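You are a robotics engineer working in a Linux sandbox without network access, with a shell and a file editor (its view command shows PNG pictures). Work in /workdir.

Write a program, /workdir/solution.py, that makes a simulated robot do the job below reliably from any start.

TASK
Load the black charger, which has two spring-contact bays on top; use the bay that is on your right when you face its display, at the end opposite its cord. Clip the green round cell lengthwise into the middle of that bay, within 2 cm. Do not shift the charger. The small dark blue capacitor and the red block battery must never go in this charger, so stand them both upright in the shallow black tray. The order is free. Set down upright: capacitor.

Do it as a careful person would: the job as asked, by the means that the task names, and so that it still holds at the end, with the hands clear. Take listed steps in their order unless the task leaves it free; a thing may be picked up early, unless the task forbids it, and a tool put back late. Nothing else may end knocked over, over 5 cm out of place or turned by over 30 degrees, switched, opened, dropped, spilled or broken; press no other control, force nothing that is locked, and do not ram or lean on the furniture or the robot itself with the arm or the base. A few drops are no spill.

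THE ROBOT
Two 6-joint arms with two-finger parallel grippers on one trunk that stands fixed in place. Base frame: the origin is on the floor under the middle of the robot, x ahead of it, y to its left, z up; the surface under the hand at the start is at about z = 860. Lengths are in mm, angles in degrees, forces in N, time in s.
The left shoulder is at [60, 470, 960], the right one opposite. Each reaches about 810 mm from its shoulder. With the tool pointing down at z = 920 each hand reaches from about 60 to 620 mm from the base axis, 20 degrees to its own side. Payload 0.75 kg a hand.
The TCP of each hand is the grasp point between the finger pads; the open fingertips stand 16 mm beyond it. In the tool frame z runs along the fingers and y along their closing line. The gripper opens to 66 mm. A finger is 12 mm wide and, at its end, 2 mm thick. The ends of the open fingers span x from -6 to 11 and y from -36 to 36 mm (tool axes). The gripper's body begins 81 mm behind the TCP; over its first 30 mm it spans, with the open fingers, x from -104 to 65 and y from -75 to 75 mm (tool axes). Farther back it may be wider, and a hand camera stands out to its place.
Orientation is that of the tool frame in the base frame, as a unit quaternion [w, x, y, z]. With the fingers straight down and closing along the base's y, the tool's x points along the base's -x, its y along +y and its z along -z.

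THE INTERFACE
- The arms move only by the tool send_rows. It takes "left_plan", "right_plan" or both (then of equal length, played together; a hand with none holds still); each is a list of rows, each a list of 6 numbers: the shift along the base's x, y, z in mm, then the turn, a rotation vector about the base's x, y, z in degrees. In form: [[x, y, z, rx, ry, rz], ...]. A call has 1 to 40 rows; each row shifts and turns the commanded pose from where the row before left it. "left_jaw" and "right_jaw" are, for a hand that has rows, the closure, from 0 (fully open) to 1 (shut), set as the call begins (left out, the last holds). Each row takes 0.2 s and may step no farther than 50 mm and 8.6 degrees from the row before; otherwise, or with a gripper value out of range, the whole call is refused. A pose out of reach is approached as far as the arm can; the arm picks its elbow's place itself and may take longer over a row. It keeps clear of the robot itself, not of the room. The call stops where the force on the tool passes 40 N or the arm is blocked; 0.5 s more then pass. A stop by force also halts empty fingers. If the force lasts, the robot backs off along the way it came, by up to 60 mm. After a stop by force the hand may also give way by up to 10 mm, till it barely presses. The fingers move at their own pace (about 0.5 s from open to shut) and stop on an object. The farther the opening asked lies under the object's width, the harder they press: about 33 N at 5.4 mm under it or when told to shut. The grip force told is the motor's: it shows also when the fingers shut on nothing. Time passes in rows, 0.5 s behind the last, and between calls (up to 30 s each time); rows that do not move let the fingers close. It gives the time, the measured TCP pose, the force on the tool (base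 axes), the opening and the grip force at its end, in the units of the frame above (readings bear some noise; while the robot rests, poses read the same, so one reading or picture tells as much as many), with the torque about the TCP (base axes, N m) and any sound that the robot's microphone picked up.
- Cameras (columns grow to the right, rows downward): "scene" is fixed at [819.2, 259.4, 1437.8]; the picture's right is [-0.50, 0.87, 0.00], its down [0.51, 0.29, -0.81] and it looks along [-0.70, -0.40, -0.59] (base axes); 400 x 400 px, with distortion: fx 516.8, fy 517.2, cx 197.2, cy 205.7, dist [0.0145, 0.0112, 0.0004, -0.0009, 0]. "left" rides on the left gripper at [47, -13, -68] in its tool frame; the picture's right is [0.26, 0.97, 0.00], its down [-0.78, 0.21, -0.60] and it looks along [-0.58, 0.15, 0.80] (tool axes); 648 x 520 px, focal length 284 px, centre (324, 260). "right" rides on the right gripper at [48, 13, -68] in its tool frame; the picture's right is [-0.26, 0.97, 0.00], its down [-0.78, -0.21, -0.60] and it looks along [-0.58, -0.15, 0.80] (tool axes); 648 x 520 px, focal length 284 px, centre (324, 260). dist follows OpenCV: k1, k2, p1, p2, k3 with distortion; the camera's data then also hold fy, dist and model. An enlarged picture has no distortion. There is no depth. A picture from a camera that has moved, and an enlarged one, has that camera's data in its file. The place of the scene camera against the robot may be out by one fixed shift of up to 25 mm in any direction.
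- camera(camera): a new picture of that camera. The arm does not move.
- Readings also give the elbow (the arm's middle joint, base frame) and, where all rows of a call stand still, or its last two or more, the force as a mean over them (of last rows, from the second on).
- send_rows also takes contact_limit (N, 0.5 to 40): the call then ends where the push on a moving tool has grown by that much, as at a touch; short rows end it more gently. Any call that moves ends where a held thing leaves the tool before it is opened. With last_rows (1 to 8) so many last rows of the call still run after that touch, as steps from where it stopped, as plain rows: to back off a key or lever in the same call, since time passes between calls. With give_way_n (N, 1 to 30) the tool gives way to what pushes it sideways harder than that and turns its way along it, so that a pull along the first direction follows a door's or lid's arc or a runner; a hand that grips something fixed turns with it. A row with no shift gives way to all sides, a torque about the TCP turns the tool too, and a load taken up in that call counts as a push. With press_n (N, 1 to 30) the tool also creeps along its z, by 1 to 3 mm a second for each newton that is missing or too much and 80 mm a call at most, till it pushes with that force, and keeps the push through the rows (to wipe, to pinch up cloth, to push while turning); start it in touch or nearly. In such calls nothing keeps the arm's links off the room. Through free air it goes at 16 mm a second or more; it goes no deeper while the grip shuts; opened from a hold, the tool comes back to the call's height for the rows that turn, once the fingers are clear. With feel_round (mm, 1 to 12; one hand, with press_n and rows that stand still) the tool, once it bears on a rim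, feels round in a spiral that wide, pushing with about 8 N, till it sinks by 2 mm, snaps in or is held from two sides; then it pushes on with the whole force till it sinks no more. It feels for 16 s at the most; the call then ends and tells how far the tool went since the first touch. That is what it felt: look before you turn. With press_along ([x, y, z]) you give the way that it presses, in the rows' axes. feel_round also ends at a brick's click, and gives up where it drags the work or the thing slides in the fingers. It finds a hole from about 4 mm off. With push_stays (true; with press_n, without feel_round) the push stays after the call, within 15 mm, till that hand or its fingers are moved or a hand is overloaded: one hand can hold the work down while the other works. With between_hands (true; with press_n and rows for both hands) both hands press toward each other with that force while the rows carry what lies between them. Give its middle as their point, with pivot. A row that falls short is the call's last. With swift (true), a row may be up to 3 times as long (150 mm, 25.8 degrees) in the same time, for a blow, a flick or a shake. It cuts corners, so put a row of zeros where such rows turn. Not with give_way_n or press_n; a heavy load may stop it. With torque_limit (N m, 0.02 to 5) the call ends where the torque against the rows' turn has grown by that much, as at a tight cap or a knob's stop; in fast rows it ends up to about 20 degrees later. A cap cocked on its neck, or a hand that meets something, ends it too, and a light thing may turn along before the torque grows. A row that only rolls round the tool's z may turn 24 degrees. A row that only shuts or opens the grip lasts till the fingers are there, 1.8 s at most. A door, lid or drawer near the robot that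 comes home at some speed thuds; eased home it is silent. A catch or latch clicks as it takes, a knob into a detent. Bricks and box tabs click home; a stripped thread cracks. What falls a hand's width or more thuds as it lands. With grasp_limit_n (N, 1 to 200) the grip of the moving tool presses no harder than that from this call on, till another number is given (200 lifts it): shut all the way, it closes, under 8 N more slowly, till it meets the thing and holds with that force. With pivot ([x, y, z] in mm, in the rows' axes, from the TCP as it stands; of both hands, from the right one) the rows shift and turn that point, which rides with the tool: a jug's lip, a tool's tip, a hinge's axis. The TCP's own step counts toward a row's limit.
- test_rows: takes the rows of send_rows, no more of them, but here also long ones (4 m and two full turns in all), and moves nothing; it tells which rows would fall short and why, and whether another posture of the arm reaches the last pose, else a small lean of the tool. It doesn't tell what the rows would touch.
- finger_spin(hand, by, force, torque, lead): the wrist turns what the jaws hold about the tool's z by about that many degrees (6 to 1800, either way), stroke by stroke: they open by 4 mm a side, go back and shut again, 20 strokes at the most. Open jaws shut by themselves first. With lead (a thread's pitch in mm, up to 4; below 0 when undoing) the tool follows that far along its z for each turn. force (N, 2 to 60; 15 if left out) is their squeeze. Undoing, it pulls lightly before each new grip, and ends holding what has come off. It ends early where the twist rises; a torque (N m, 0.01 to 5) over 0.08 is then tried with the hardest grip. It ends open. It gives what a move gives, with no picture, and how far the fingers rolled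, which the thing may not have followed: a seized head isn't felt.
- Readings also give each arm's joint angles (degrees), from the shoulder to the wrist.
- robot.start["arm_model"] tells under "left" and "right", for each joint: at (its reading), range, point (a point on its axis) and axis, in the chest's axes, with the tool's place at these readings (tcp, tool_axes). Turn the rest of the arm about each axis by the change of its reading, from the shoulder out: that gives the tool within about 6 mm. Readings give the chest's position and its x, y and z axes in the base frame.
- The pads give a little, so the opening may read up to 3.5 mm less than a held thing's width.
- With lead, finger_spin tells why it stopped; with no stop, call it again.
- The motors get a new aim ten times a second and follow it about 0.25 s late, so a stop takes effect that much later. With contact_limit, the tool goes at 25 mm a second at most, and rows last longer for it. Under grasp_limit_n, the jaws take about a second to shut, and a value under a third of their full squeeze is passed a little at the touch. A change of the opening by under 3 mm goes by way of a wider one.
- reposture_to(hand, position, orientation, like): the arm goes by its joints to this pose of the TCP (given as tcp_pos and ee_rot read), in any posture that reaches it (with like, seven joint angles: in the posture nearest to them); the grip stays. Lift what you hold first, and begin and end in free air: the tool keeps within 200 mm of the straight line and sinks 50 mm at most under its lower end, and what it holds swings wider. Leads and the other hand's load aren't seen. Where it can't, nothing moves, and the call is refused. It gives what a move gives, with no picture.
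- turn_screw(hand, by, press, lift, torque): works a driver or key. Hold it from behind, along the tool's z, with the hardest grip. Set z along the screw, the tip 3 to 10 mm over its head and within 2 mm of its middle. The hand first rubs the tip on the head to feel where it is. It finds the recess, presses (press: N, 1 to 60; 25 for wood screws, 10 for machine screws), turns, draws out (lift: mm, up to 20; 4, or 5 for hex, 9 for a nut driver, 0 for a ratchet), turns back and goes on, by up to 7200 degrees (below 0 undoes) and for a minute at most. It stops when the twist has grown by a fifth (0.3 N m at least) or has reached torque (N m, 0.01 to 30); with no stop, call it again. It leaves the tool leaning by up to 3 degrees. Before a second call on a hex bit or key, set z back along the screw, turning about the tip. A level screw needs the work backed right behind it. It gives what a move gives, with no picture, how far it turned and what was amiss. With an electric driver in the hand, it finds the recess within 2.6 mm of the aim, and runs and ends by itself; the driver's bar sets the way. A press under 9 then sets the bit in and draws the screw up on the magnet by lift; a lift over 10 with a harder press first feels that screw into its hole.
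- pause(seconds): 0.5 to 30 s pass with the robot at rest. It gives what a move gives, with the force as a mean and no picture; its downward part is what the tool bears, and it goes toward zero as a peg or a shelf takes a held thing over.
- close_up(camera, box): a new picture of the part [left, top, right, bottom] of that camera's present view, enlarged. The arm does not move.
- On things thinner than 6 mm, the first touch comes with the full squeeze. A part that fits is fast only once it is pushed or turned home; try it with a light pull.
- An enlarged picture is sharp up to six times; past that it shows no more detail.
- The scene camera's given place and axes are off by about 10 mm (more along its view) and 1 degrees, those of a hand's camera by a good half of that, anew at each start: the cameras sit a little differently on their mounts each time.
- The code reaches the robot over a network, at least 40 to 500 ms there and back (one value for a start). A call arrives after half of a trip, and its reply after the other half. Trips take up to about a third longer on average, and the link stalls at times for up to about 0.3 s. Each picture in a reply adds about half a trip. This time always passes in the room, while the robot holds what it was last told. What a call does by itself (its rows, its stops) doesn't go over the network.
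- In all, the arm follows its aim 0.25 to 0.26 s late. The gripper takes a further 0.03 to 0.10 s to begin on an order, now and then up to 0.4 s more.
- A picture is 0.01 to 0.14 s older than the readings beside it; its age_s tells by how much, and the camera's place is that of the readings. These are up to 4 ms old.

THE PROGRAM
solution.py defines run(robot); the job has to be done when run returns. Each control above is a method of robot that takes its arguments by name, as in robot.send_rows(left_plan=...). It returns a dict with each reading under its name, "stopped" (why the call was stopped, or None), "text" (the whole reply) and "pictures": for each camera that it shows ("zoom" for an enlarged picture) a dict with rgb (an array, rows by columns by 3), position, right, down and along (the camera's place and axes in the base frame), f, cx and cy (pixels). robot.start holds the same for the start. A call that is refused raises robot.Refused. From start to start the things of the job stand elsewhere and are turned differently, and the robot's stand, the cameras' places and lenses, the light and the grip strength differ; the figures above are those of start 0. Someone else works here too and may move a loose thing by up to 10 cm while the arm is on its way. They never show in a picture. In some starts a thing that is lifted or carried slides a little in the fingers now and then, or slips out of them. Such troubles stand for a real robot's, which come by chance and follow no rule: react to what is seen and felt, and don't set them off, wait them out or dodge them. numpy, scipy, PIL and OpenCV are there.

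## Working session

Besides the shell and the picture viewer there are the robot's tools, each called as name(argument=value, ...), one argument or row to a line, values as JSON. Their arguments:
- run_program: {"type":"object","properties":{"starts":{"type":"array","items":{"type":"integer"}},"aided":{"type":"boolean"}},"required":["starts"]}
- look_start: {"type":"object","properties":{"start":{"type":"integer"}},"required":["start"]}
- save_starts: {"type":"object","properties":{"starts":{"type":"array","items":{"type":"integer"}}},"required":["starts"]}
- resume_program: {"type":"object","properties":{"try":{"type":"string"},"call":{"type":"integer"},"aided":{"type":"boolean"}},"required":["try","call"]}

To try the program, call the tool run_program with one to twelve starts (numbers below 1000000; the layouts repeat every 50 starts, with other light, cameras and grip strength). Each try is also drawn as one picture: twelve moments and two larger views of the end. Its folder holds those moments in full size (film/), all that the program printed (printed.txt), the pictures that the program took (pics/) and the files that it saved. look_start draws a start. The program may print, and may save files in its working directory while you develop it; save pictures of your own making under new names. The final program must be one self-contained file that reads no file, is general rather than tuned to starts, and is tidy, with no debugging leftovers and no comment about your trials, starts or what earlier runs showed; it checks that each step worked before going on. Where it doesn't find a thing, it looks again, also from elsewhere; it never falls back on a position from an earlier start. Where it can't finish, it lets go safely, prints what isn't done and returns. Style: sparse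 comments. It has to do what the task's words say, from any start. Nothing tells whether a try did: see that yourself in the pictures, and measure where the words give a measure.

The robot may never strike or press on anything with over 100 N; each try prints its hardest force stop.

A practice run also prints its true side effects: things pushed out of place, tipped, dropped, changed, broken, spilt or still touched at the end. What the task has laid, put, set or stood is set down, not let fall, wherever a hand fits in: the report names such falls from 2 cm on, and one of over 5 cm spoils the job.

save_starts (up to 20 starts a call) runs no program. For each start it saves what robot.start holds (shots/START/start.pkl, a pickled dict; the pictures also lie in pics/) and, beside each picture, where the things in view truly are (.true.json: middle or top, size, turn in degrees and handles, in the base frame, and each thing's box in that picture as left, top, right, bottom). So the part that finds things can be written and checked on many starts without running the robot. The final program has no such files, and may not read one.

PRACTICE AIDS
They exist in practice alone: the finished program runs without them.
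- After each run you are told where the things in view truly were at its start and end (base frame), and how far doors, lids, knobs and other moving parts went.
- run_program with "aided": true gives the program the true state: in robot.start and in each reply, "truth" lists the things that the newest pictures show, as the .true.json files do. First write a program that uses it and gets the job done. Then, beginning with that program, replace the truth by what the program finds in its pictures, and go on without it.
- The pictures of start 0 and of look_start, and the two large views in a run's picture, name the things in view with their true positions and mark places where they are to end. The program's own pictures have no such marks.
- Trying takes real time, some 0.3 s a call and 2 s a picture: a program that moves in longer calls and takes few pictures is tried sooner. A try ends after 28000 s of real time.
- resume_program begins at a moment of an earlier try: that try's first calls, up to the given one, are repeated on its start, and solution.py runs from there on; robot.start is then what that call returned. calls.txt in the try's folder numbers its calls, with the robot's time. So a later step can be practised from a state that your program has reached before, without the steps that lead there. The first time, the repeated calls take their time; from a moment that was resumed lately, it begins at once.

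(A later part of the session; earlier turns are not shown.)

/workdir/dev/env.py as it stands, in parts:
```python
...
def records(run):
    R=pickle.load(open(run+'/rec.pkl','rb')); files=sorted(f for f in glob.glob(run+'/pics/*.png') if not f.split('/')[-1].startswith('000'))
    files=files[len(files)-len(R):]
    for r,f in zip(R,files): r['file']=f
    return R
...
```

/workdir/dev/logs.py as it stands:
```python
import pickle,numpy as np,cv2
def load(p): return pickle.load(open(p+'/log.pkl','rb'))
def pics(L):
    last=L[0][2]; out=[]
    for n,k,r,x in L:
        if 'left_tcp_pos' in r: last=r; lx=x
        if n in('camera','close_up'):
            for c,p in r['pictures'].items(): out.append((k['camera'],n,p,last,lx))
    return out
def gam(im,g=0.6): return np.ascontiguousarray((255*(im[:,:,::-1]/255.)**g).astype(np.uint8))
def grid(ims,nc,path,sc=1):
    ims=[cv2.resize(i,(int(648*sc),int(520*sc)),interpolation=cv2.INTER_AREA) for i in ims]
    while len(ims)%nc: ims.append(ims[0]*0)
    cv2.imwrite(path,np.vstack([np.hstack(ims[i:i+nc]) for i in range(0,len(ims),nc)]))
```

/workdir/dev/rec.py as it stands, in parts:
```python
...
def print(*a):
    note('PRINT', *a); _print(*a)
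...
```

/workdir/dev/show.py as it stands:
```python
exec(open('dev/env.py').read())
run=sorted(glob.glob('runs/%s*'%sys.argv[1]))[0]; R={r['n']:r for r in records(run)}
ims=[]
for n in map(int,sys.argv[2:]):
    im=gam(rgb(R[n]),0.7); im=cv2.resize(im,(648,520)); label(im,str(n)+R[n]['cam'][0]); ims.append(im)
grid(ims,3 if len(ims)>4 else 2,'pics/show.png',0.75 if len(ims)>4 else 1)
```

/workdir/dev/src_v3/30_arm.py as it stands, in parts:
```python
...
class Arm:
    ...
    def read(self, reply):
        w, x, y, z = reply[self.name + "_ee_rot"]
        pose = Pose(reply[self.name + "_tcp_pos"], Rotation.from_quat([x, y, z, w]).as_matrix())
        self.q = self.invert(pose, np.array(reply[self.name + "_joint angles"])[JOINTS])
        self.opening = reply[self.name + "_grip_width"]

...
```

```bash
cd /workdir && cat runs/026_start13/notes.txt | cut -c1-220 | head -220
```

```text
grip 4 23.5 0.2 [240.9 399.8 959.2] y0 p0 r0
learn 9 left charger share 0.92 152 miss [435.5  48.2   0.5   1.6  -2.5  -2.2] surprise 0.9 True [420.6  39.5  -2.2]
learn 12 left charger share 0.99 143 miss [ 1.   0.1 -0.  -0.1 -0.1  0.1] surprise 0.3 True [421.5  40.   -1.9]
learn 15 left charger share 1.00 144 miss [ 1.1 -0.4 -0.4 -0.  -0.2 -0.1] surprise 1.2 True [422.3  41.6  -0.9]
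learn 19 left tray share 0.95 103 miss [ 362.3 -204.6    3.2    1.    -0.9   -0.3] surprise 5.1 True [ 361.6 -202.3    0.2]
grip 23 24.5 0.2 [ 240.7 -401.   959.8] y0 p0 r0
learn 28 right tray share 1.00 99 miss [18.9  5.4 -1.   0.7  0.7 -3.5] surprise 3.1 True [ 375.8 -196.1    1.1]
learn 31 right tray share 1.00 102 miss [ 0.1  0.9  0.5 -0.4 -1.  -0.1] surprise 1.0 True [ 375.6 -195.9    1. ]
learn 34 right tray share 1.00 100 miss [ 0.5  0.3  0.   1.  -0.8 -0.1] surprise 1.0 True [ 374.5 -196.6    1. ]
learn 37 right charger share 0.89 147 miss [-7.8  2.4  2.5  0.4 -0.2  0.1] surprise 9.9 True [430.8  49.1   0.4]
spot 39 right cell True [353.8   9.4 866.2] z [ 0. -1. -0.] err [  0.8 -12.6  -0.8]
spot 42 right capacitor True [339.1  87.7 871.7] z [-0. -0.  1.] err [ 0.1 -3.3 -3.3]
spot 44 right battery True [270.4 257.1 878.6] z [-0. -0.  1.] err [-0.6 -2.9 -5.4]
spot 46 right battery True [270.3 256.9 878.4] z [ 0. -0.  1.] err [-0.7 -3.1 -5.6]
not yet 46 battery [-103.1  457.7   -3.6] [ 0.  -0.2 57.3] true [-109.  460.   13.] [860.0, 908.0]
PLAN 46 battery left open 37.5 [270.3 256.9 878.4] y74 p0 r0 bench cost 7.5
spot 50 left battery True [269.5 258.4 881.4] z [0. 0. 1.] err [-1.5 -1.6 -2.6]
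spot 50 left capacitor False
spot 50 left cell False
spot 53 left battery True [270.3 257.7 882.9] z [ 0. -0.  1.] err [-0.7 -2.3 -1.1]
settle 53 [-0.2 -0.7  1.   0.5 -0.3 -0.9] F [ 1.2 -1.   7.4]
settle 54 [ 0.   0.4 -0.2  0.4  0.3 -0.5] F [ 1.6 -1.5  7. ]
grip 55 16.4 24.6 [270.3 257.6 882.4] y76 p0 r0
hold 58 share 0.93 51 [ 0.8 -0.7 12.2] z [  1.7  -0.8 -57.3] err [-1.3 -2.6 -0.9] w 16.4
route 58 [269.2 258.3 942.9] y75 p0 r0 > [299.4  21.3 942.2] y74 p1 r0 [39.7  5.1 -0. ]
  STOP 59 stopped in row 10 (left hand): the held thing left the tool; the commanded pose is now the measured one
PRINT TROUBLE 59 the left hand was stopped: stopped in row 10 (left hand): the held thing left the tool; the commanded pose is 
grip 61 7.6 0.0 [287.  236.1 938.5] y75 p0 r0
spot 65 left battery True [240.  220.3 869.2] z [-0.2 -1.  -0. ] err [-0.  -0.7  0.2]
not yet 65 battery [-133.9  421.5  -12.8] [-12.3 -56.   -0.7] true [-140.  421.   -2.] [860.0, 877.0]
PLAN 65 battery right open 35 [239.6 218.5 867. ] y78 p-45 r0 tray cost 15.4
spot 69 right battery True [241.7 223.8 870.1] z [-0.2 -1.   0. ] err [1.7 2.8 1.1]
spot 69 right capacitor False
spot 69 right cell False
spot 72 right battery True [241.  223.1 868.1] z [ 0.2  1.  -0. ] err [ 1.   2.1 -0.9]
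PLAN 72 battery left open 46 [241.  222.9 862.1] y-102 p-1 r0 bench cost 18.0
spot 76 left battery True [240.1 220.1 869.1] z [ 0.2  1.  -0. ] err [ 0.1 -0.9  0.1]
spot 76 left capacitor False
spot 76 left cell False
spot 79 left battery True [239.9 221.1 868.8] z [0.2 1.  0. ] err [-0.1  0.1 -0.2]
settle 79 [ 0.9  0.9  0.2 -0.2 -0.5 -0.1] F [ 2.2 -2.   7.4]
settle 80 [-0.6  0.1  0.2 -0.2  0.  -0. ] F [ 0.2 -2.5  6.6]
grip 81 25.7 25.1 [240.8 221.  861.7] y-102 p0 r0
hold 84 share 0.94 66 [ 0.1 -0.2 -6.6] z [57.2 -0.7 -3.2] err [-0.9  0.7 -0.9] w 25.7
route 84 [240.1 221.7 881.8] y-102 p0 r-1 > [300.6  19.9 880.9] y-13 p-4 r-1 [-0. -0.  0.]
hold 87 share 1.00 72 [ 0.5 -0.1  1. ] z [57.2 -0.6 -3.7] err [-1.4 -0.1 -1.5] w 25.7
settle 88 [-0.3 -0.2 -0.  -0.1 -0.  -0.1] F [-8.4 20.8 -2.5]
grip 90 35.6 0.1 [300.6  17.8 868.6] y-13 p-5 r0
spot 94 left battery True [299.6  17.9 867.3] z [-1.   0.2  0. ] err [-1.4 -1.1 -1.7]
not yet 94 battery [-76.6 218.5 -14.7] [-55.9  12.8   0.1] true [-79. 219.  -2.] [860.0, 877.0]
PLAN 94 battery right open 46 [297.6  18.4 865. ] y-12 p-39 r0 tray cost 9.0
spot 98 right battery True [297.   19.9 870.5] z [ 1.  -0.2 -0. ] err [-4.   0.9  1.5]
spot 99 right capacitor True [337.9  90.5 873.4] z [-0.  0.  1.] err [-1.1 -0.5 -1.6]
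spot 100 right cell True [354.3  21.4 866.8] z [-0.  1. -0.] err [ 1.3 -0.6 -0.2]
PLAN 100 battery left open 46 [296.9  19.9 864.5] y-13 p1 r0 bench cost 15.3
spot 104 left battery True [300.4  17.5 869. ] z [-1.   0.2 -0. ] err [-0.6 -1.5  0. ]
spot 105 left capacitor True [339.8  89.5 872.5] z [ 0. -0.  1.] err [ 0.8 -1.5 -2.5]
spot 106 left cell True [354.9  20.6 866.7] z [-0.  1.  0.] err [ 1.9 -1.4 -0.3]
PLAN 106 battery right open 46 [298.4  17.9 866.7] y-12 p-40 r0 tray cost 8.5
spot 110 right battery True [297.3  20.3 869.9] z [ 1.  -0.2 -0. ] err [-3.7  1.3  0.9]
spot 111 right capacitor True [337.9  91.  872.6] z [-0.  0.  1.] err [-1.1  0.  -2.4]
spot 112 right cell True [354.5  21.9 866.1] z [-0.  1. -0.] err [ 1.5 -0.1 -0.9]
PLAN 112 battery left open 46 [297.1  20.3 863.9] y-13 p1 r0 bench cost 15.3
spot 116 left battery True [299.8  17.6 868.4] z [-1.   0.2 -0. ] err [-1.2 -1.4 -0.6]
spot 117 left capacitor True [339.4  89.5 871.8] z [0. 0. 1.] err [ 0.4 -1.5 -3.2]
spot 118 left cell True [354.3  20.5 865.9] z [-0.  1.  0.] err [ 1.3 -1.5 -1.1]
PLAN 118 battery right open 46 [297.8  18.1 866.1] y-12 p-40 r0 tray cost 8.5
spot 122 right battery True [297.4  19.7 869.5] z [ 1.  -0.2 -0. ] err [-3.6  0.7  0.5]
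spot 123 right capacitor True [338.   90.5 872.1] z [-0.  0.  1.] err [-1.  -0.5 -2.9]
spot 124 right cell True [354.2  21.5 865.8] z [-0.  1. -0.] err [ 1.2 -0.5 -1.2]
PLAN 124 battery left open 46 [297.2  19.8 863.5] y-13 p1 r0 bench cost 15.3
spot 128 left battery True [299.8  17.7 868.6] z [-1.   0.2 -0. ] err [-1.2 -1.3 -0.4]
spot 129 left capacitor True [339.4  89.5 872.3] z [0. 0. 1.] err [ 0.4 -1.5 -2.7]
spot 130 left cell True [354.4  20.5 866.4] z [-0.  1.  0.] err [ 1.4 -1.5 -0.6]
PRINT TROUBLE 130 the battery never showed twice in the same place
grip 132 65.9 0.0 [298.9  18.8 933.8] y-13 p2 r0
spot 136 left battery True [299.7  17.6 867.7] z [ 1.  -0.2  0. ] err [-1.3 -1.4 -1.3]
not yet 136 battery [-76.6 218.2 -14.3] [ 55.8 -12.9   0.4] true [-79. 219.  -2.] [860.0, 877.0]
PLAN 136 battery left open 46 [299.7  17.6 861.7] y-13 p0 r0 bench cost 15.0
spot 139 left battery True [300.2  17.5 868. ] z [ 1.  -0.2 -0. ] err [-0.8 -1.5 -1. ]
spot 140 left capacitor True [339.4  89.2 871.9] z [ 0. -0.  1.] err [ 0.4 -1.8 -3.1]
spot 141 left cell True [354.7  20.5 865.9] z [-0.  1.  0.] err [ 1.7 -1.5 -1.1]
spot 144 left battery True [300.   17.9 868.1] z [-1.   0.2  0. ] err [-1.  -1.1 -0.9]
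PLAN 144 battery right open 46 [298.2  18.3 866. ] y-12 p-44 r0 tray cost 8.4
spot 148 right battery True [296.8  19.9 869.6] z [-1.   0.2  0. ] err [-4.2  0.9  0.6]
spot 149 right capacitor True [337.8  90.5 872.1] z [-0.  0.  1.] err [-1.2 -0.5 -2.9]
spot 150 right cell True [354.1  21.4 866. ] z [-0.  1. -0.] err [ 1.1 -0.6 -1. ]
spot 153 right battery True [298.4  20.4 868.5] z [-1.   0.2  0. ] err [-2.6  1.4 -0.5]
settle 153 [ 0.5  0.2 -1.3 -0.2 -0.4  0. ] F [0.1 6.9 5.6]
settle 154 [-0.2 -0.4 -0.5 -0.2 -0.3  0. ] F [-0.2  5.9  5.3]
grip 155 25.5 25.3 [297.9  20.6 866. ] y-12 p-44 r0
hold 158 share 0.90 44 [-2.2 -0.1  0.7] z [ 39.4   2.2 -41.5] err [-3.2  0.8 -2.5] w 25.5
route 158 [296.8  19.4 917.4] y-12 p-43 r0 > [ 346.9 -198.9  932. ] y-88 p43 r2 [-0. -0.  0.]
learn 161 right tray share 1.00 64 miss [2.  1.4 0.8 0.6 0.2 0.3] surprise 1.0 True [ 379.3 -199.9    0.7]
hold 163 share 0.98 49 [-3.5 -0.4  1.9] z [ 39.8   3.5 -41.1] err [-0.9 -0.   3. ] w 25.5
settle 164 [-1.4  0.3  0.7 -0.1  0.2  0.3] F [3.5 0.8 6.5]
grip 166 35.5 0.0 [ 348.  -200.1  887.9] y-88 p44 r3
learn 170 right tray share 0.88 84 miss [ 0.6 -3.  -0.1  1.6  0.8  0.5] surprise 6.4 True [ 378.1 -202.     1. ]
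spot 172 right battery True [ 348.3 -202.6  889.8] z [-0. -0.  1.] err [-2.7 -1.6  1.8]
ARRIVED 172 battery [-29.8  -0.1   7.8] [-0.7 -0.8 57.3] true [-29.  -1.  17.] [864.0, 912.0]
spot 173 right capacitor False
spot 175 scene capacitor True [334.9  90.7 870.8] z [0. 0. 1.] err [-4.1 -0.3 -4.2]
spot 179 left capacitor True [338.4  87.9 872.3] z [-0.  0.  1.] err [-0.6 -3.1 -2.7]
not yet 179 capacitor [-34.4 290.5  -9.7] [-0.   0.  57.3] true [-41. 291.   4.] [860.0, 891.0]
PLAN 179 capacitor right open 35 [340.5  89.3 870. ] y33 p-29 r0 tray cost 4.9
spot 183 right capacitor True [339.8  90.5 872.9] z [-0. -0.  1.] err [ 0.8 -0.5 -2.1]
spot 183 right battery False
spot 184 right cell True [355.6  21.9 866.8] z [-0.  1.  0.] err [ 2.6 -0.1 -0.2]
spot 187 right capacitor True [339.   89.9 872.6] z [-0. -0.  1.] err [-0.  -1.1 -2.4]
settle 187 [-0.3 -0.4 -0.2  0.3 -0.4  1.8] F [ -8.7 -21.5   0.5]
settle 188 [ 0.7 -0.   0.8 -0.4  0.   0.2] F [-10.  -21.8   1. ]
grip 189 14.5 25.2 [341.5  92.5 869.9] y41 p-30 r0
hold 192 share 0.75 27 [ 1.4  0.2 -4.5] z [-27.    0.8 -50.5] err [-1.3 -1.8 -4.2] w 14.5
route 192 [341.4  90.4 907.5] y41 p-30 r0 > [ 427.2 -202.4  907. ] y-20 p-28 r0 [-38.4 -11.3   0. ]
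learn 195 right tray share 1.00 41 miss [-1.4  0.  -0.9 -0.2 -0.1 -0.5] surprise 1.1 True [ 377.6 -202.1    0.9]
hold 197 share 0.81 29 [ 1.2  0.1 -4. ] z [-27.6   0.6 -50.2] err [-2.6 -1.9 -3.4] w 14.5
settle 198 [-1.1 -0.9 -0.5 -0.3  0.   0.1] F [3.4 3.1 5.7]
grip 200 24.6 0.0 [ 426.7 -202.6  870.6] y-19 p-28 r0
learn 204 right tray share 1.00 69 miss [ 0.   0.2 -0.7 -0.5  0.1 -0.3] surprise 0.4 True [ 377.5 -202.     0.7]
spot 206 right capacitor True [ 424.3 -201.6  876. ] z [-0.  0.  1.] err [-1.7 -2.6 -3. ]
ARRIVED 206 capacitor [46.8 -0.2 -6. ] [-0.3  0.7 57.3] true [46.  1.  8.] [864.0, 895.0]
spot 208 right cell False
spot 210 scene cell True [341.1  25.  848.3] z [-0.  1.  0.] err [-11.9   3.  -18.7]
spot 214 left cell True [353.1  19.8 864.6] z [-0.  1.  0.] err [ 0.1 -2.2 -2.4]
not yet 214 cell [-77.2 -27.  -37.9] [-0.8 57.3  0.2] true [-77. -28. -16.] [860.0, 874.0]
PLAN 214 cell left open 30 [353.6  19.8 861.6] y90 p0 r-10 bay cost 3.3
spot 217 left cell True [352.7  19.6 865.7] z [-0.  1. -0.] err [-0.3 -2.4 -1.3]
spot 217 left battery False
spot 217 left capacitor False
spot 220 left cell True [352.9  20.2 864.5] z [-0.  1. -0.] err [-0.1 -1.8 -2.5]
settle 220 [-0.3 -0.2 -0.9  0.1  0.2  0.1] F [ 3.1 -4.8  5.3]
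settle 221 [ 0.3 -0.1  0.9 -0.1 -0.1 -0.3] F [-2.9  4.5  5.8]
grip 222 12.8 24.4 [352.5  20.4 860.2] y90 p0 r-9
hold 225 share 1.00 50 [ 0.   0.  -4.5] z [-57.3   0.1   0.8] err [-0.7 -1.5 -2.6] w 12.8
route 225 [353.1  21.6 920.8] y90 p0 r-9 > [448.   46.6 927. ] y90 p13 r-4 [ 0. -0.  0.]
learn 228 left charger share 1.00 75 miss [-0.1  0.9 -0.8  0.1 -0.   0. ] surprise 1.7 True [428.8  48.5   0.7]
hold 230 share 0.98 49 [ 0.1  0.  -4.6] z [-57.3   0.2   0.7] err [-1.7 -0.9 -1.2] w 12.8
settle 232 [ 0.5  0.3  0.6 -0.2  0.3  0. ] F [-2.   3.1  3.1]
    ~ 233 CHARGER 430 51 883 yaw 1.0 tilt 0
LAY 233 model [17.2  2.2  7.2] true [17.  1. 28.] [897.0, 925.0]
    ~ 234 rechargeable cell 447 52 908 yaw -3.0 tilt 18
grip 234 17.9 0.0 [447.1  51.  905.8] y90 p13 r-4
learn 238 left charger share 0.98 130 miss [-0.4  1.3 -1.8  0.2 -0.1  0.7] surprise 12.2 True [427.9  49.7   1.4]
spot 240 left cell True [444.1  51.2 904.5] z [-0.   1.  -0.2] err [-2.9 -0.8 -3.5]
not yet 240 cell [16.2  1.   2. ] [ -0.9  56.  -12.2] true [17.  1. 25.] [894.0, 922.0]
PRESS 240 left [444.9  45.2 909.6] y90 p9 r-4 stretch 557
learn 243 left charger share 0.98 130 miss [ 0.2 -0.4  0.8 -0.1  0.  -0. ] surprise 2.9 True [428.3  49.2   1.3]
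spot 245 left cell True [444.9  50.5 907.3] z [-0.   1.  -0.2] err [-2.1 -1.5 -0.7]
settle 248 [ 0.  -0.3  1.6 -0.5 -0.2  0.2] F [-19.6  22.1  -5.5]
push 250 [-0.  1. -4.] [445.7  30.9 914.9] [ 20.7 -23.9   2.9] w 8.5 0.9 true [17.  1. 24.]
    ~ 251 rechargeable cell 448 52 903 yaw 1.0 tilt 0
push 251 [-0.   1.7 -7. ] [445.5  35.  908.6] [ 2.4 -3.6  8.2] w 8.5 0.1 true [18.  1. 20.]
HOME True [445.7  30.7 909.6] rise 7.7
settle 256 [-0.4 -0.2 -0.   0.4  0.   0.3] F [ 19.9 -20.7   2.4]
push 258 [ 0. -1. -4.] [445.   58.3 908.5] [ 7.6 -5.5 12.6] w 9.3 1.1 true [18.  1. 20.]
HOME True [445.   58.7 909.6] rise 0.0
learn 263 left charger share 0.99 132 miss [-0.2 -0.  -0.3  0.1  0.  -0.1] surprise 0.5 True [428.   49.3   1.2]
spot 265 left cell True [446.   50.6 900.6] z [-0.  1. -0.] err [-2.  -1.4 -2.4]
learn 267 left charger share 0.99 132 miss [-0.4  0.8 -2.8  0.3  0.2  0. ] surprise 31.3 True [427.2  50.4   1.2]
spot 269 left cell True [445.   51.9 899.1] z [-0.  1. -0.] err [-3.  -0.1 -3.9]
ARRIVED 269 cell [17.8  1.1 -3.4] [-1.2 57.3 -1.6] true [18.  1. 20.] [895.0, 911.0]
learn 273 right tray share 1.00 88 miss [ 1.3 -0.5 -1.6 -0.4  1.4 -0.5] surprise 4.6 True [ 376.5 -200.8    0.8]
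spot 275 right battery True [ 347.5 -202.8  888.7] z [ 0. -0.  1.] err [-3.5 -1.8  0.7]
ARRIVED 275 battery [-29.   -1.6   6.7] [ 0.8 -0.2 57.3] true [-29.  -1.  17.] [864.0, 912.0]
learn 277 right tray share 1.00 87 miss [ 0.3 -1.1 -2.  -0.4  1.4 -0.3] surprise 5.2 True [ 376.2 -201.4    0.7]
spot 279 right capacitor True [ 421.6 -201.1  876.3] z [-0.  0.  1.] err [-4.4 -2.1 -2.7]
ARRIVED 279 capacitor [45.4 -0.2 -5.7] [-0.1  0.1 57.3] true [46.  1.  8.] [864.0, 895.0]
learn 283 left charger share 0.91 131 miss [ 0.  -0.1  0.2 -0.1  0.4 -0. ] surprise 0.7 True [426.8  49.6   1.2]
spot 285 left cell True [445.6  40.4 901.5] z [ 0. -1. -0.] err [ -2.4 -11.6  -1.5]
not yet 285 cell [18.5 -9.6 -1. ] [  2.4 -57.2  -2.4] true [18.  1. 20.] [895.0, 911.0]
PRINT TROUBLE 285 no hand has a safe way to move the cell
learn 288 left charger share 0.90 130 miss [ 0.4 -0.3  0.7 -0.1  0.2  0. ] surprise 3.1 True [427.2  49.3   1.1]
spot 290 left cell True [446.3  39.5 903. ] z [ 0. -1. -0.] err [ -1.7 -12.5  -0. ]
not yet 290 cell [ 18.9 -10.1   0.5] [  2.1 -57.2  -1.7] true [18.  1. 20.] [895.0, 911.0]
PRINT TROUBLE 290 no hand has a safe way to move the cell
learn 293 left charger share 0.91 131 miss [ 0.2 -0.1  0.6  0.   0.2  0. ] surprise 1.7 True [427.3  49.    1.1]
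spot 295 left cell True [446.4  39.3 902.5] z [ 0. -1. -0.] err [ -1.6 -12.7  -0.5]
not yet 295 cell [ 18.9 -10.1   0. ] [  2.2 -57.2  -1.8] true [18.  1. 20.] [895.0, 911.0]
PRINT TROUBLE 295 no hand has a safe way to move the cell
learn 298 left charger share 0.91 131 miss [0.2 0.2 0.4 0.  0.2 0. ] surprise 1.0 True [427.5  49.    1.1]
spot 300 left cell True [446.4  39.5 902.4] z [ 0. -1. -0.] err [ -1.6 -12.5  -0.6]
not yet 300 cell [18.8 -9.8 -0.1] [  2.5 -57.2  -2.5] true [18.  1. 20.] [895.0, 911.0]
PRINT TROUBLE 300 no hand has a safe way to move the cell
learn 303 left charger share 0.90 130 miss [ 0.2 -0.1  0.3 -0.1  0.1  0. ] surprise 0.6 True [427.5  48.9   1.1]
spot 305 left cell True [446.5  39.2 902.4] z [ 0. -1. -0.] err [ -1.5 -12.8  -0.6]
not yet 305 cell [ 18.8 -10.1  -0.1] [  2.3 -57.2  -2.1] true [18.  1. 20.] [895.0, 911.0]
PRINT TROUBLE 305 no hand has a safe way to move the cell
learn 308 left charger share 0.91 131 miss [-0.  -0.   0.  -0.1  0.1  0. ] surprise 0.1 True [427.6  48.9   1.1]
spot 310 left cell True [446.4  39.2 902. ] z [ 0. -1. -0.] err [ -1.6 -12.8  -1. ]
not yet 310 cell [ 18.6 -10.   -0.5] [  2.5 -57.2  -2.3] true [18.  1. 20.] [895.0, 911.0]
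learn 314 right tray share 1.00 87 miss [ 0.7  0.2 -0.8 -0.4  1.2 -0.3] surprise 2.4 True [ 376.6 -202.     0.6]
spot 316 right battery True [ 347.5 -203.4  888.9] z [ 0. -0.  1.] err [-3.5 -2.4  0.9]
ARRIVED 316 battery [-29.1  -1.2   6.9] [ 0.8 -0.3 57.3] true [-29.  -1.  17.] [864.0, 912.0]
learn 318 right tray share 1.00 87 miss [ 0.1 -0.5 -1.3 -0.4  1.3 -0.2] surprise 3.2 True [ 376.5 -202.2    0.6]
spot 320 right capacitor True [ 422.  -201.7  876.5] z [-0.  0.  1.] err [-4.  -2.7 -2.5]
ARRIVED 320 capacitor [45.5  0.1 -5.5] [-0.1  0.  57.3] true [46.  1.  8.] [864.0, 895.0]
learn 324 left charger share 0.91 131 miss [-0.4  0.7 -0.3  0.1  0.2  0.1] surprise 4.1 True [427.4  48.8   1.1]
spot 326 left cell True [445.8  40.2 901.3] z [ 0. -1. -0.] err [ -2.2 -11.8  -1.7]
not yet 326 cell [18.2 -8.9 -1.2] [  2.5 -57.2  -2.6] true [18.  1. 20.] [895.0, 911.0]
PRINT TROUBLE 326 no hand has a safe way to move the cell
learn 329 left charger share 0.91 131 miss [-0.  -0.   0.5  0.   0.1  0. ] surprise 0.9 True [427.5  48.7   1.1]
spot 331 left cell True [446.3  39.1 902.5] z [ 0. -1. -0.] err [ -1.7 -12.9  -0.5]
not yet 331 cell [ 18.7 -10.    0. ] [  2.4 -57.2  -2.4] true [18.  1. 20.] [895.0, 911.0]
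PRINT TROUBLE 331 no hand has a safe way to move the cell
learn 334 left charger share 0.90 130 miss [ 0.1 -0.2  0.4 -0.   0.   0. ] surprise 1.0 True [427.5  48.7   1.1]
spot 336 left cell True [446.5  38.8 902.3] z [ 0. -1. -0.] err [ -1.5 -13.2  -0.7]
not yet 336 cell [ 18.8 -10.2  -0.2] [  2.2 -57.2  -2. ] true [18.  1. 20.] [895.0, 911.0]
PRINT TROUBLE 336 no hand has a safe way to move the cell
learn 339 left charger share 0.90 130 miss [ 0.2 -0.2  0.3 -0.1  0.   0. ] surprise 1.0 True [427.5  48.6   1.1]
spot 341 left cell True [446.4  38.8 902.6] z [ 0. -1. -0.] err [ -1.6 -13.2  -0.4]
not yet 341 cell [ 18.7 -10.1   0.1] [  2.5 -57.2  -2.7] true [18.  1. 20.] [895.0, 911.0]
PRINT TROUBLE 341 no hand has a safe way to move the cell
learn 344 left charger share 0.91 131 miss [ 0.1 -0.1  0.2 -0.1  0.1  0. ] surprise 0.2 True [427.6  48.6   1.1]
spot 346 left cell True [445.9  39.  903.3] z [ 0. -1. -0.] err [ -2.1 -13.    0.3]
not yet 346 cell [18.1 -9.9  0.8] [  1.4 -57.3  -0.5] true [18.  1. 20.] [895.0, 911.0]
PRINT TROUBLE 346 no hand has a safe way to move the cell
learn 349 left charger share 0.90 130 miss [ 0.2 -0.2  0.2 -0.   0.  -0. ] surprise 0.6 True [427.6  48.5   1.1]
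spot 351 left cell True [446.6  38.7 902.1] z [ 0. -1. -0.] err [ -1.4 -13.3  -0.9]
not yet 351 cell [ 18.8 -10.2  -0.4] [  2.3 -57.2  -2.2] true [18.  1. 20.] [895.0, 911.0]
learn 355 right tray share 1.00 89 miss [ 1.5  0.6 -0.9 -0.2  0.8 -0.1] surprise 2.6 True [ 376.8 -202.3    0.5]
```

```bash
cd /workdir && python3 dev/show.py 026_start13 65 69 72 76 94 98 104 136 172 && cat dev/env.py dev/rec.py
```

```text
import sys,glob,time,json; sys.path.insert(0,'dev')
from logs import *
for f in sorted(glob.glob('src/*.py')): exec(compile(open(f).read(),f,'exec'))
np.set_printoptions(precision=2,suppress=True,linewidth=170)
def draw(im,view,pose,samples,col=(0,0,255)):
    for u in view.project(pose([s[0] for s in samples])):
        cv2.circle(im,tuple(((u-.5)*16).astype(int)),24,col,-1,cv2.LINE_AA,4)
def hull(im,view,P,col=(0,0,255)):
    cv2.polylines(im,[cv2.convexHull(np.int32(np.clip(view.project(P),-4000,4000)))],True,col,1)
def label(im,t): cv2.putText(im,t,(5,30),0,0.9,(0,255,255),2)
def records(run):
    R=pickle.load(open(run+'/rec.pkl','rb')); files=sorted(f for f in glob.glob(run+'/pics/*.png') if not f.split('/')[-1].startswith('000'))
    files=files[len(files)-len(R):]
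    for r,f in zip(R,files): r['file']=f
    return R
def rgb(r): return cv2.imread(r['file'])[:,:,::-1]
def view_of(r,pose=None):
    p=dict(r['pic'],rgb=rgb(r)); v=View(p,pose or Pose(*r['pose']),r['table'])
    if r['tip']:
        for side,part in itertools.product((1,-1),(finger,knuckle)): v.hide(Pose(*r['tip'])(part(r['opening'],side)),v.f/110)
    return v

def hide_green(v):
    m=np.uint8(v.mask('green'))*(v.hidden==0); n,l,st,_=cv2.connectedComponentsWithStats(np.uint8(m))
    if n>1 and st[1:,4].max()>300:
        k=1+st[1:,4].argmax(); v.hidden|=cv2.dilate(np.uint8(l==k),np.ones((21,21),np.uint8))
    return v


# ======== practice recorder
import pickle, time
np.set_printoptions(precision=1, suppress=True, linewidth=170)
WATCH = {'cell charger': 'CHARGER', 'antistatic tray': 'TRAY'}; REC = []; TRUTH = {}; NOTES = []
def note(*a):
    NOTES.append(' '.join(str(x) for x in a))
class Spy:
    def __init__(s, robot):
        s.robot, s.start, s.Refused, s.n, s.t = robot, robot.start, robot.Refused, 0, 0; s.take(robot.start)
    holding = False
    def take(s, r):
        if 'left_grip_force' in r: s.was, s.holding = s.holding, max(r['left_grip_force'], r['right_grip_force']) > 10
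        for t in r.get('truth', []) or []:
            if 'centre' in t:
                o = TRUTH.get(t['name']); key = lambda t: (t['centre'], t.get('yaw'), t.get('tilt'))
                if o and key(o) != key(t) and (t['name'] in WATCH or t['name'] not in NAMES.values() and not any(w in t['name'] for w in ('spring', 'bay', 'cord', 'tray')) and np.abs(np.subtract(o['centre'], t['centre'])).max() > 1.5 or t['name'] in NAMES.values() and np.abs(np.subtract(o['centre'], t['centre'])).max() > 2.5 and not s.holding): note('    ~', s.n, WATCH.get(t['name'], t['name']), *np.int32(t['centre']), 'yaw', t.get('yaw'), 'tilt', t.get('tilt'))
                TRUTH[t['name']] = t
        s.t = r.get('time_s', s.t); s.last = r
    def __getattr__(s, name):
        def f(**k):
            r = getattr(s.robot, name)(**k); s.n += 1; s.take(r)
            if r.get('stopped'): note('  STOP', s.n, r['stopped'])
            if name == 'send_rows':
                s.reply = r
                for line in r['text'].splitlines():
                    if 'sound' in line.lower() or 'click' in line or 'thud' in line: note('  SOUND', s.n, line)
            return r
        return f
_look = Room.look
def look(self, arm=None, box=None, at_load=False):
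    v = _look(self, arm, box, at_load); pic = list(self.robot.last['pictures'].values())[0]; v.index = len(REC)
    REC.append(dict(n=self.robot.n, cam=arm.name if arm else 'scene', pic={k: x for k, x in pic.items() if k != 'rgb'}, pose=(v.pose.p, v.pose.R), table=self.table[arm.name if arm else 'scene'],
        tip=(arm.tip.p, arm.tip.R) if arm else None, opening=arm.opening if arm else None, q=arm.q if arm else None, truth=dict(TRUTH), zoom=box is not None, state=self.state.copy()))
    return v
Room.look = look
_learn = Room.learn
def learn(self, fixture, view, fit):
    before = fixture.pose.step_to(fit.pose); ok = _learn(self, fixture, view, fit)
    note('learn', self.robot.n, view.arm.name, fixture.name, 'share %.2f' % fit.share, fit.count, 'miss', before, 'surprise %.1f' % self.surprise, ok, fixture.place)
    return ok
Room.learn = learn
def finish():
    pickle.dump(REC, open('rec.pkl', 'wb')); open('notes.txt', 'w').write('\n'.join(NOTES) + '\n')
NAMES = {'cell': 'rechargeable cell', 'capacitor': 'capacitor', 'battery': 'block battery', 'charger': 'cell charger', 'tray': 'antistatic tray'}
def tr(name):
    t = TRUTH.get(NAMES[name]); return None if t is None else {k: v for k, v in t.items() if k not in ('name', 'box', 'size', 'handles')}
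def tp(name):
    t = TRUTH.get(NAMES[name]); return np.full(3, np.nan) if t is None else np.array(t['centre'])
def ds(p): return '%s y%d p%d r%d' % (p.p, heading(-p.R[:, 0]), np.degrees(np.arcsin(p.R[2, 0])), np.degrees(np.arcsin(p.R[2, 1])))
def wrap(cls, name, after):
    f = getattr(cls, name)
    def g(self, *a, **k):
        r = f(self, *a, **k); after(self, r, *a, **k); return r
    setattr(cls, name, g)
wrap(Room, 'spot', lambda s, r, arm, t, view=None, **k: note('spot', s.robot.n, arm.name if arm else 'scene', t.name, r, *((t.pose.p, 'z', t.pose.R[:, 2], 'err', t.pose.p - tp(t.name)) if r else ())))
wrap(Planner, 'plan', lambda s, r: note('PLAN', s.room.robot.n, s.thing.name, r[0].name, 'open', r[1].opening, ds(r[2]), r[3].kind, 'cost %.1f' % s.cost))
wrap(Planner, 'route', lambda s, r, *a: note('route', s.room.robot.n, ds(r[0]), '>', ds(r[1]), r[2]))
wrap(Arm, 'settle', lambda s, r, goal, *a, **k: note('settle', s.robot.n, s.tip.step_to(goal), 'F', np.array(s.robot.reply[s.name + '_force'])))
wrap(Arm, 'grip', lambda s, r, *a, **k: note('grip', s.robot.n, s.opening, s.robot.reply[s.name + '_grip_force'], ds(s.tip)))
wrap(Job, 'check_hold', lambda s, r, arm: note('hold', s.room.robot.n, 'share %.2f' % r.share, r.count, arm.held.p, 'z', arm.held.R[:, 2] * 57.3, 'err', arm.tip(arm.held.p) - tp(arm.load.name), 'w', arm.opening))

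def snapshot(job, name):
    room = job.room; st = room.robot.start; P = lambda p: None if p is None else (p.p, p.R); room.heights()
    start = {k: v for k, v in st.items() if k not in ('pictures', 'text', 'truth')}
    start['pictures'] = {c: dict(p, rgb=np.zeros((6, 6, 3), np.uint8)) for c, p in st['pictures'].items()}
    d = dict(start=start, n=room.robot.n, table=room.table, state=room.state, doubt=room.doubt, empty=np.packbits(room.clutter.empty), things=[P(t.pose) for t in room.things],
             busy=room.busy and room.arms.index(room.busy), arms=[(P(a.mount), a.play_side, a.load and room.things.index(a.load), P(a.held), a.q, a.opening) for a in room.arms])
    pickle.dump(d, open(name + '.pkl', 'wb')); note('SNAPSHOT', name, room.robot.n)
def restore(robot, text):
    import base64, zlib
    d = pickle.loads(zlib.decompress(base64.b64decode(text))); robot.start = d['start']; robot.n = d['n']; P = lambda p: None if p is None else Pose(*p)
    job = Job(robot); room = job.room; room.table = d['table']; room.state[:] = d['state']; room.doubt = d['doubt']; room.charger.known = room.tray.known = True
    room.clutter.empty[:] = np.unpackbits(d['empty'])[:room.clutter.empty.size].reshape(room.clutter.empty.shape)
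    for t, p in zip(room.things, d['things']): t.pose = P(p)
    room.busy = None if d['busy'] is None else room.arms[d['busy']]
    for a, (m, ps, l, h, q, o) in zip(room.arms, d['arms']): a.mount, a.play_side, a.load, a.held, a.q, a.opening = P(m), ps, None if l is None else room.things[l], P(h), q, o
    return job

wrap(Job, 'arrived', lambda s, r, t: note('ARRIVED' if r else 'not yet', s.room.robot.n, t.name, s.fixture_for(t).pose.inverse()(t.pose.p), t.pose.R[:, 2] * 57.3, 'true', tp(t.name) - tp(s.fixture_for(t).name), (tr(t.name) or {}).get('foot_top_z')))
wrap(Planner, 'plan_press', lambda s, r: note('PRESS', s.room.robot.n, r[0].name, ds(r[1]), 'stretch %d' % r[0].stretch(r[1].p, r[1].R[:, 2])))
wrap(Arm, 'play', lambda s, r, path, push=None, **k: push is not None and note('push', s.robot.n, push, s.tip.p, np.array(s.robot.reply[s.name + '_force']), 'w', s.opening, s.robot.reply[s.name + '_grip_force'], 'true', tp('cell') - tp('charger')))
wrap(Job, 'push_home', lambda s, r, arm, home, inward, rise: note('HOME', r, home.p, 'rise %.1f' % rise))
_lg = Job.let_go
def let_go(s, arm, gap):
    c = s.room.charger
    if c.covers(arm.tip.p): note('LAY', s.room.robot.n, 'model', c.pose.inverse()(s.room.things[2].pose.p), 'true', tp('cell') - tp('charger'), (tr('cell') or {}).get('foot_top_z'))
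    _lg(s, arm, gap)
Job.let_go = let_go
_print = print
def print(*a):
    note('PRINT', *a); _print(*a)
def report(t):
    import traceback
    print('TROUBLE', RB[0].n, str(t)[:110]) if isinstance(t, Trouble) else (note(traceback.format_exc()), print('BUG', repr(t)), abort())
RB = []
class Abort(BaseException): pass
def abort(): raise Abort()
_run = run
def run(robot):
    robot = Spy(robot); RB[:] = [robot]
    try: _run(robot)
    except Abort: pass
    except Exception:
        import traceback; note(traceback.format_exc()); _print('CRASH')
    finally: note('END', robot.n, robot.t); finish()
```

View /workdir/pics/show.png

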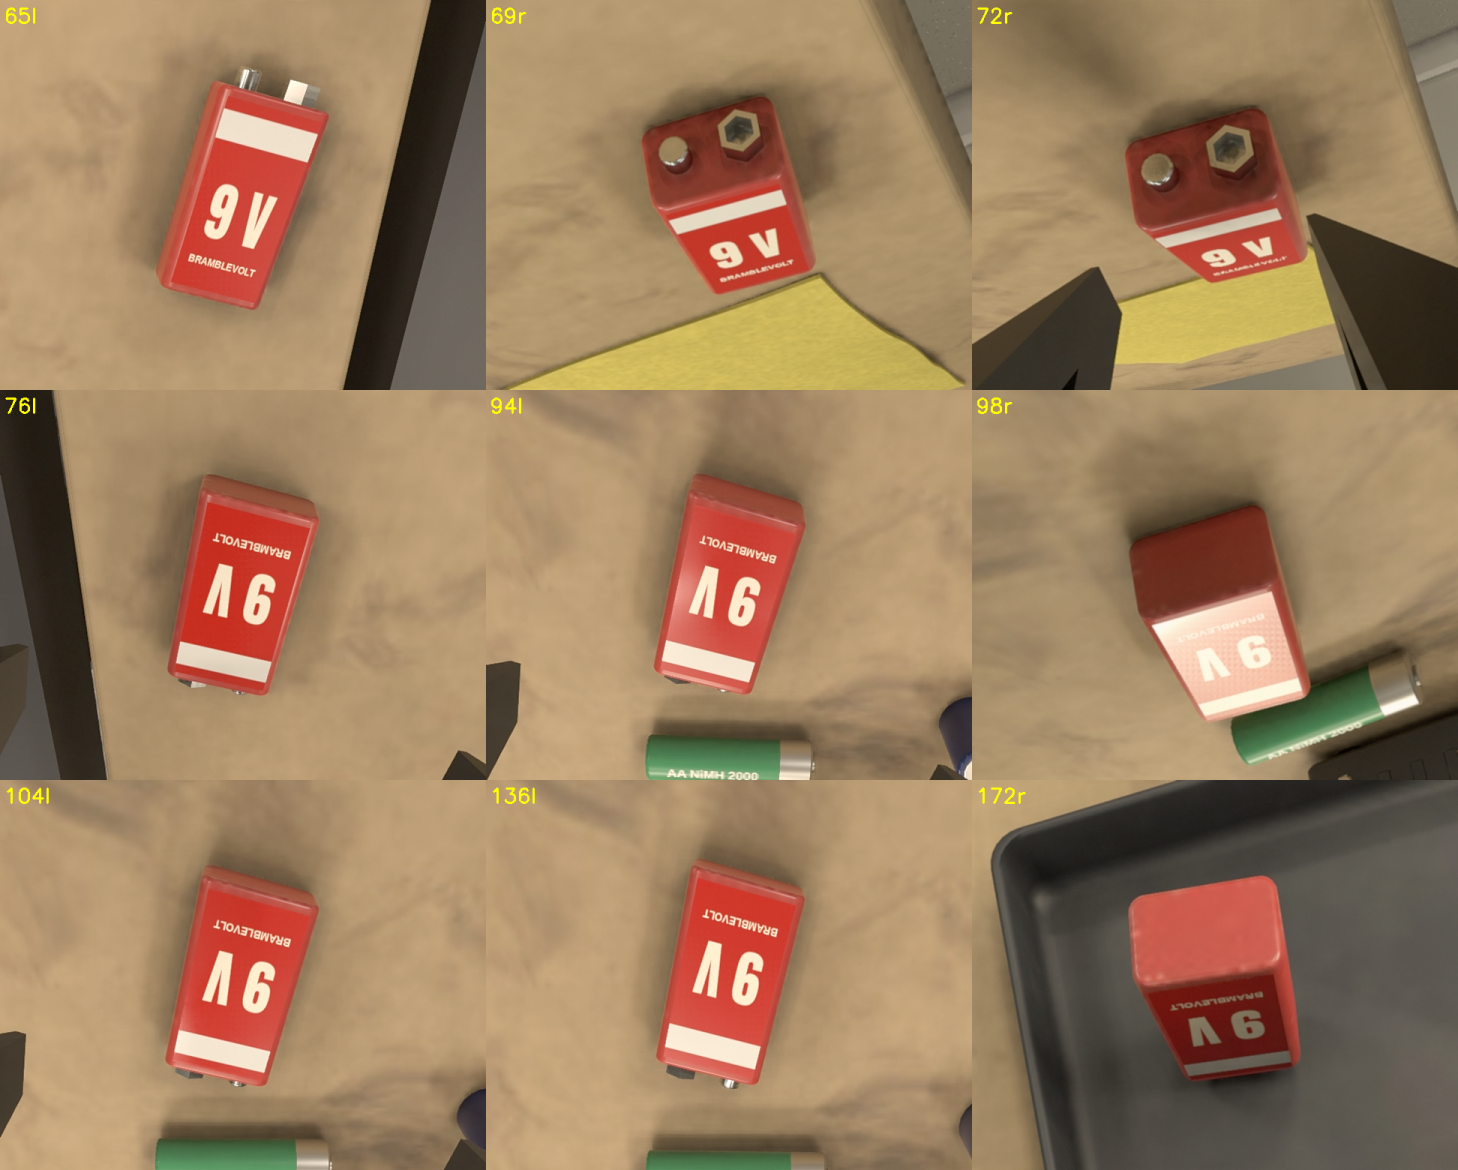

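```bash
cd /workdir && cat > dev/t1.py <<'E'
exec(open('dev/env.py').read())
R=records(sorted(glob.glob('runs/026_start13'))[0])
for r in R:
    if r['n'] in (44,65,94,172,240,285):
        for k in ('rechargeable cell','capacitor','block battery'): print(r['n'],r['truth'].get(k))
E
python3 dev/t1.py; for d in runs/0{19,2}*; do echo $d $(grep -c . $d/notes.txt) $(grep -E '^    ~ [0-9]+ (recharg|capac|block)' $d/notes.txt | awk '{print $2 substr($3,1,3)}' | tr '\n' ' ' | cut -c1-120); done 2>/dev/null; du -sh runs; df -h . | tail -1
```

```text
44 {'name': 'rechargeable cell', 'centre': [353.0, 22.0, 867.0], 'size': [14.0, 50.0, 14.0], 'yaw': 0.0, 'tilt': 0, 'foot_top_z': [860.0, 874.0]}
44 {'name': 'capacitor', 'centre': [339.0, 91.0, 875.0], 'size': [15.0, 15.0, 31.0], 'yaw': -123.0, 'tilt': 0, 'foot_top_z': [860.0, 891.0]}
44 {'name': 'block battery', 'centre': [271.0, 260.0, 884.0], 'size': [26.0, 18.0, 48.0], 'yaw': 76.0, 'tilt': 0, 'foot_top_z': [860.0, 908.0]}
65 {'name': 'rechargeable cell', 'centre': [353.0, 22.0, 867.0], 'size': [14.0, 50.0, 14.0], 'yaw': 0.0, 'tilt': 0, 'foot_top_z': [860.0, 874.0]}
65 {'name': 'capacitor', 'centre': [339.0, 91.0, 875.0], 'size': [15.0, 15.0, 31.0], 'yaw': -123.0, 'tilt': 0, 'foot_top_z': [860.0, 891.0]}
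65 {'name': 'block battery', 'centre': [240.0, 221.0, 869.0], 'size': [26.0, 18.0, 48.0], 'yaw': 167.0, 'tilt': 90, 'foot_top_z': [860.0, 877.0]}
94 {'name': 'rechargeable cell', 'centre': [353.0, 22.0, 867.0], 'size': [14.0, 50.0, 14.0], 'yaw': 0.0, 'tilt': 0, 'foot_top_z': [860.0, 874.0]}
94 {'name': 'capacitor', 'centre': [339.0, 91.0, 875.0], 'size': [15.0, 15.0, 31.0], 'yaw': -123.0, 'tilt': 0, 'foot_top_z': [860.0, 891.0]}
94 {'name': 'block battery', 'centre': [301.0, 19.0, 869.0], 'size': [26.0, 18.0, 48.0], 'yaw': -103.0, 'tilt': 90, 'foot_top_z': [860.0, 877.0]}
172 {'name': 'rechargeable cell', 'centre': [353.0, 22.0, 867.0], 'size': [14.0, 50.0, 14.0], 'yaw': 0.0, 'tilt': 0, 'foot_top_z': [860.0, 874.0]}
172 {'name': 'capacitor', 'centre': [339.0, 91.0, 875.0], 'size': [15.0, 15.0, 31.0], 'yaw': -123.0, 'tilt': 0, 'foot_top_z': [860.0, 891.0]}
172 {'name': 'block battery', 'centre': [351.0, -201.0, 888.0], 'size': [26.0, 18.0, 48.0], 'yaw': 173.0, 'tilt': 180, 'foot_top_z': [864.0, 912.0]}
240 {'name': 'rechargeable cell', 'centre': [447.0, 52.0, 908.0], 'size': [14.0, 50.0, 14.0], 'yaw': -3.0, 'tilt': 18, 'foot_top_z': [894.0, 922.0]}
240 {'name': 'capacitor', 'centre': [426.0, -199.0, 879.0], 'size': [15.0, 15.0, 31.0], 'yaw': 177.0, 'tilt': 0, 'foot_top_z': [864.0, 895.0]}
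240 {'name': 'block battery', 'centre': [351.0, -201.0, 888.0], 'size': [26.0, 18.0, 48.0], 'yaw': 173.0, 'tilt': 180, 'foot_top_z': [864.0, 912.0]}
285 {'name': 'rechargeable cell', 'centre': [448.0, 52.0, 903.0], 'size': [14.0, 50.0, 14.0], 'yaw': 1.0, 'tilt': 10, 'foot_top_z': [895.0, 911.0]}
285 {'name': 'capacitor', 'centre': [426.0, -199.0, 879.0], 'size': [15.0, 15.0, 31.0], 'yaw': 177.0, 'tilt': 0, 'foot_top_z': [864.0, 895.0]}
285 {'name': 'block battery', 'centre': [351.0, -201.0, 888.0], 'size': [26.0, 18.0, 48.0], 'yaw': 173.0, 'tilt': 180, 'foot_top_z': [864.0, 912.0]}
runs/019_start1 524 257rec 308rec 309rec 336rec 404rec 449rec 500rec 545rec
runs/019_start2 524 200rec 230rec 385rec 428rec 485rec
runs/019_start4 507 211rec 256rec 319rec 409rec 493rec 557rec
runs/019_start5 494 212rec 312rec 371rec
runs/019_start6 509 201rec 246rec 306rec 336rec 396rec 454rec
runs/019_start7 454 279rec 308rec
runs/019_start8 451 193rec 274rec
runs/019_start9 435
runs/020_start1 146 221rec
runs/020_start9 200 106blo 213rec 228rec 233rec 234rec
runs/021_start1
runs/022_start10
runs/023_start1 104 77rec
runs/023_start15 115 74rec 129rec
runs/023_start5 119 78rec 108rec 143rec 160rec
runs/023_start9 71 74rec 88rec
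runs/024_start1 56 87rec
runs/024_start15 63 85rec 87rec
runs/024_start29 53 71rec 85rec
runs/024_start5 91 80rec 151rec
runs/025_start15 59 73rec 87rec
runs/025_start33 74 96rec 113rec
runs/025_start34 53 74rec 88rec
runs/025_start38 57 81rec 96rec
runs/025_start5 60 76rec 91rec
runs/025_start9 56 87rec
runs/026_start11 149 188rec
runs/026_start12 147 224rec 240rec
runs/026_start13 252 234rec 251rec
runs/026_start16 138 197rec 211rec
runs/026_start17 222 223rec
runs/026_start18 120 159rec 175rec
runs/026_start19 142 209rec 223rec
runs/026_start20 218 199rec
2.9G	runs
/dev/vda        252G  5.2G   76G   7% /
```

```bash
cd /workdir && cat > dev/t2.py <<'E'
import glob,pickle,numpy as np,sys
for run in sorted(glob.glob('runs/%s*'%sys.argv[1])):
    try: R=pickle.load(open(run+'/rec.pkl','rb'))
    except Exception: continue
    out=[]
    for a,b in zip(R,R[1:]):
        for k,t in b['truth'].items():
            o=a['truth'].get(k)
            if o and 'centre' in o and np.abs(np.subtract(o['centre'],t['centre'])).max()>6:
                low=lambda t:t.get('foot_top_z',[0])[0]<865
                if low(o) and low(t): out.append((b['n'],k[:9],o['centre'][:2],t['centre'][:2]))
    print(run,out)
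E
python3 dev/t2.py 01[5-9]; python3 dev/t2.py 02
```

```text
runs/015_start0 []
runs/016_start10 [(49, 'jug of fl', [506.0, 600.0], [509.0, 618.0]), (52, 'jug of fl', [509.0, 618.0], [506.0, 599.0])]
runs/016_start3 []
runs/018_start1 []
runs/018_start10 []
runs/018_start14 []
runs/018_start3 []
runs/019_start1 []
runs/019_start2 []
runs/019_start4 []
runs/019_start5 []
runs/019_start6 []
runs/019_start7 [(103, 'block bat', [311.0, 2.0], [343.0, -9.0])]
runs/019_start8 []
runs/019_start9 []
runs/020_start1 []
runs/020_start9 []
runs/023_start1 []
runs/023_start15 []
runs/023_start5 []
runs/023_start9 []
runs/024_start1 []
runs/024_start15 []
runs/024_start29 []
runs/024_start5 []
runs/025_start15 []
runs/025_start33 []
runs/025_start34 []
runs/025_start38 []
runs/025_start5 []
runs/025_start9 []
runs/026_start11 []
runs/026_start12 []
runs/026_start13 [(64, 'block bat', [271.0, 260.0], [240.0, 221.0])]
runs/026_start16 []
runs/026_start17 []
runs/026_start18 []
runs/026_start19 []
runs/026_start20 []
```

```bash
cd /workdir && python3 dev/show.py 026_start13 44 50 53 187 192 206 214 285 269
```

```text
(no output)
```

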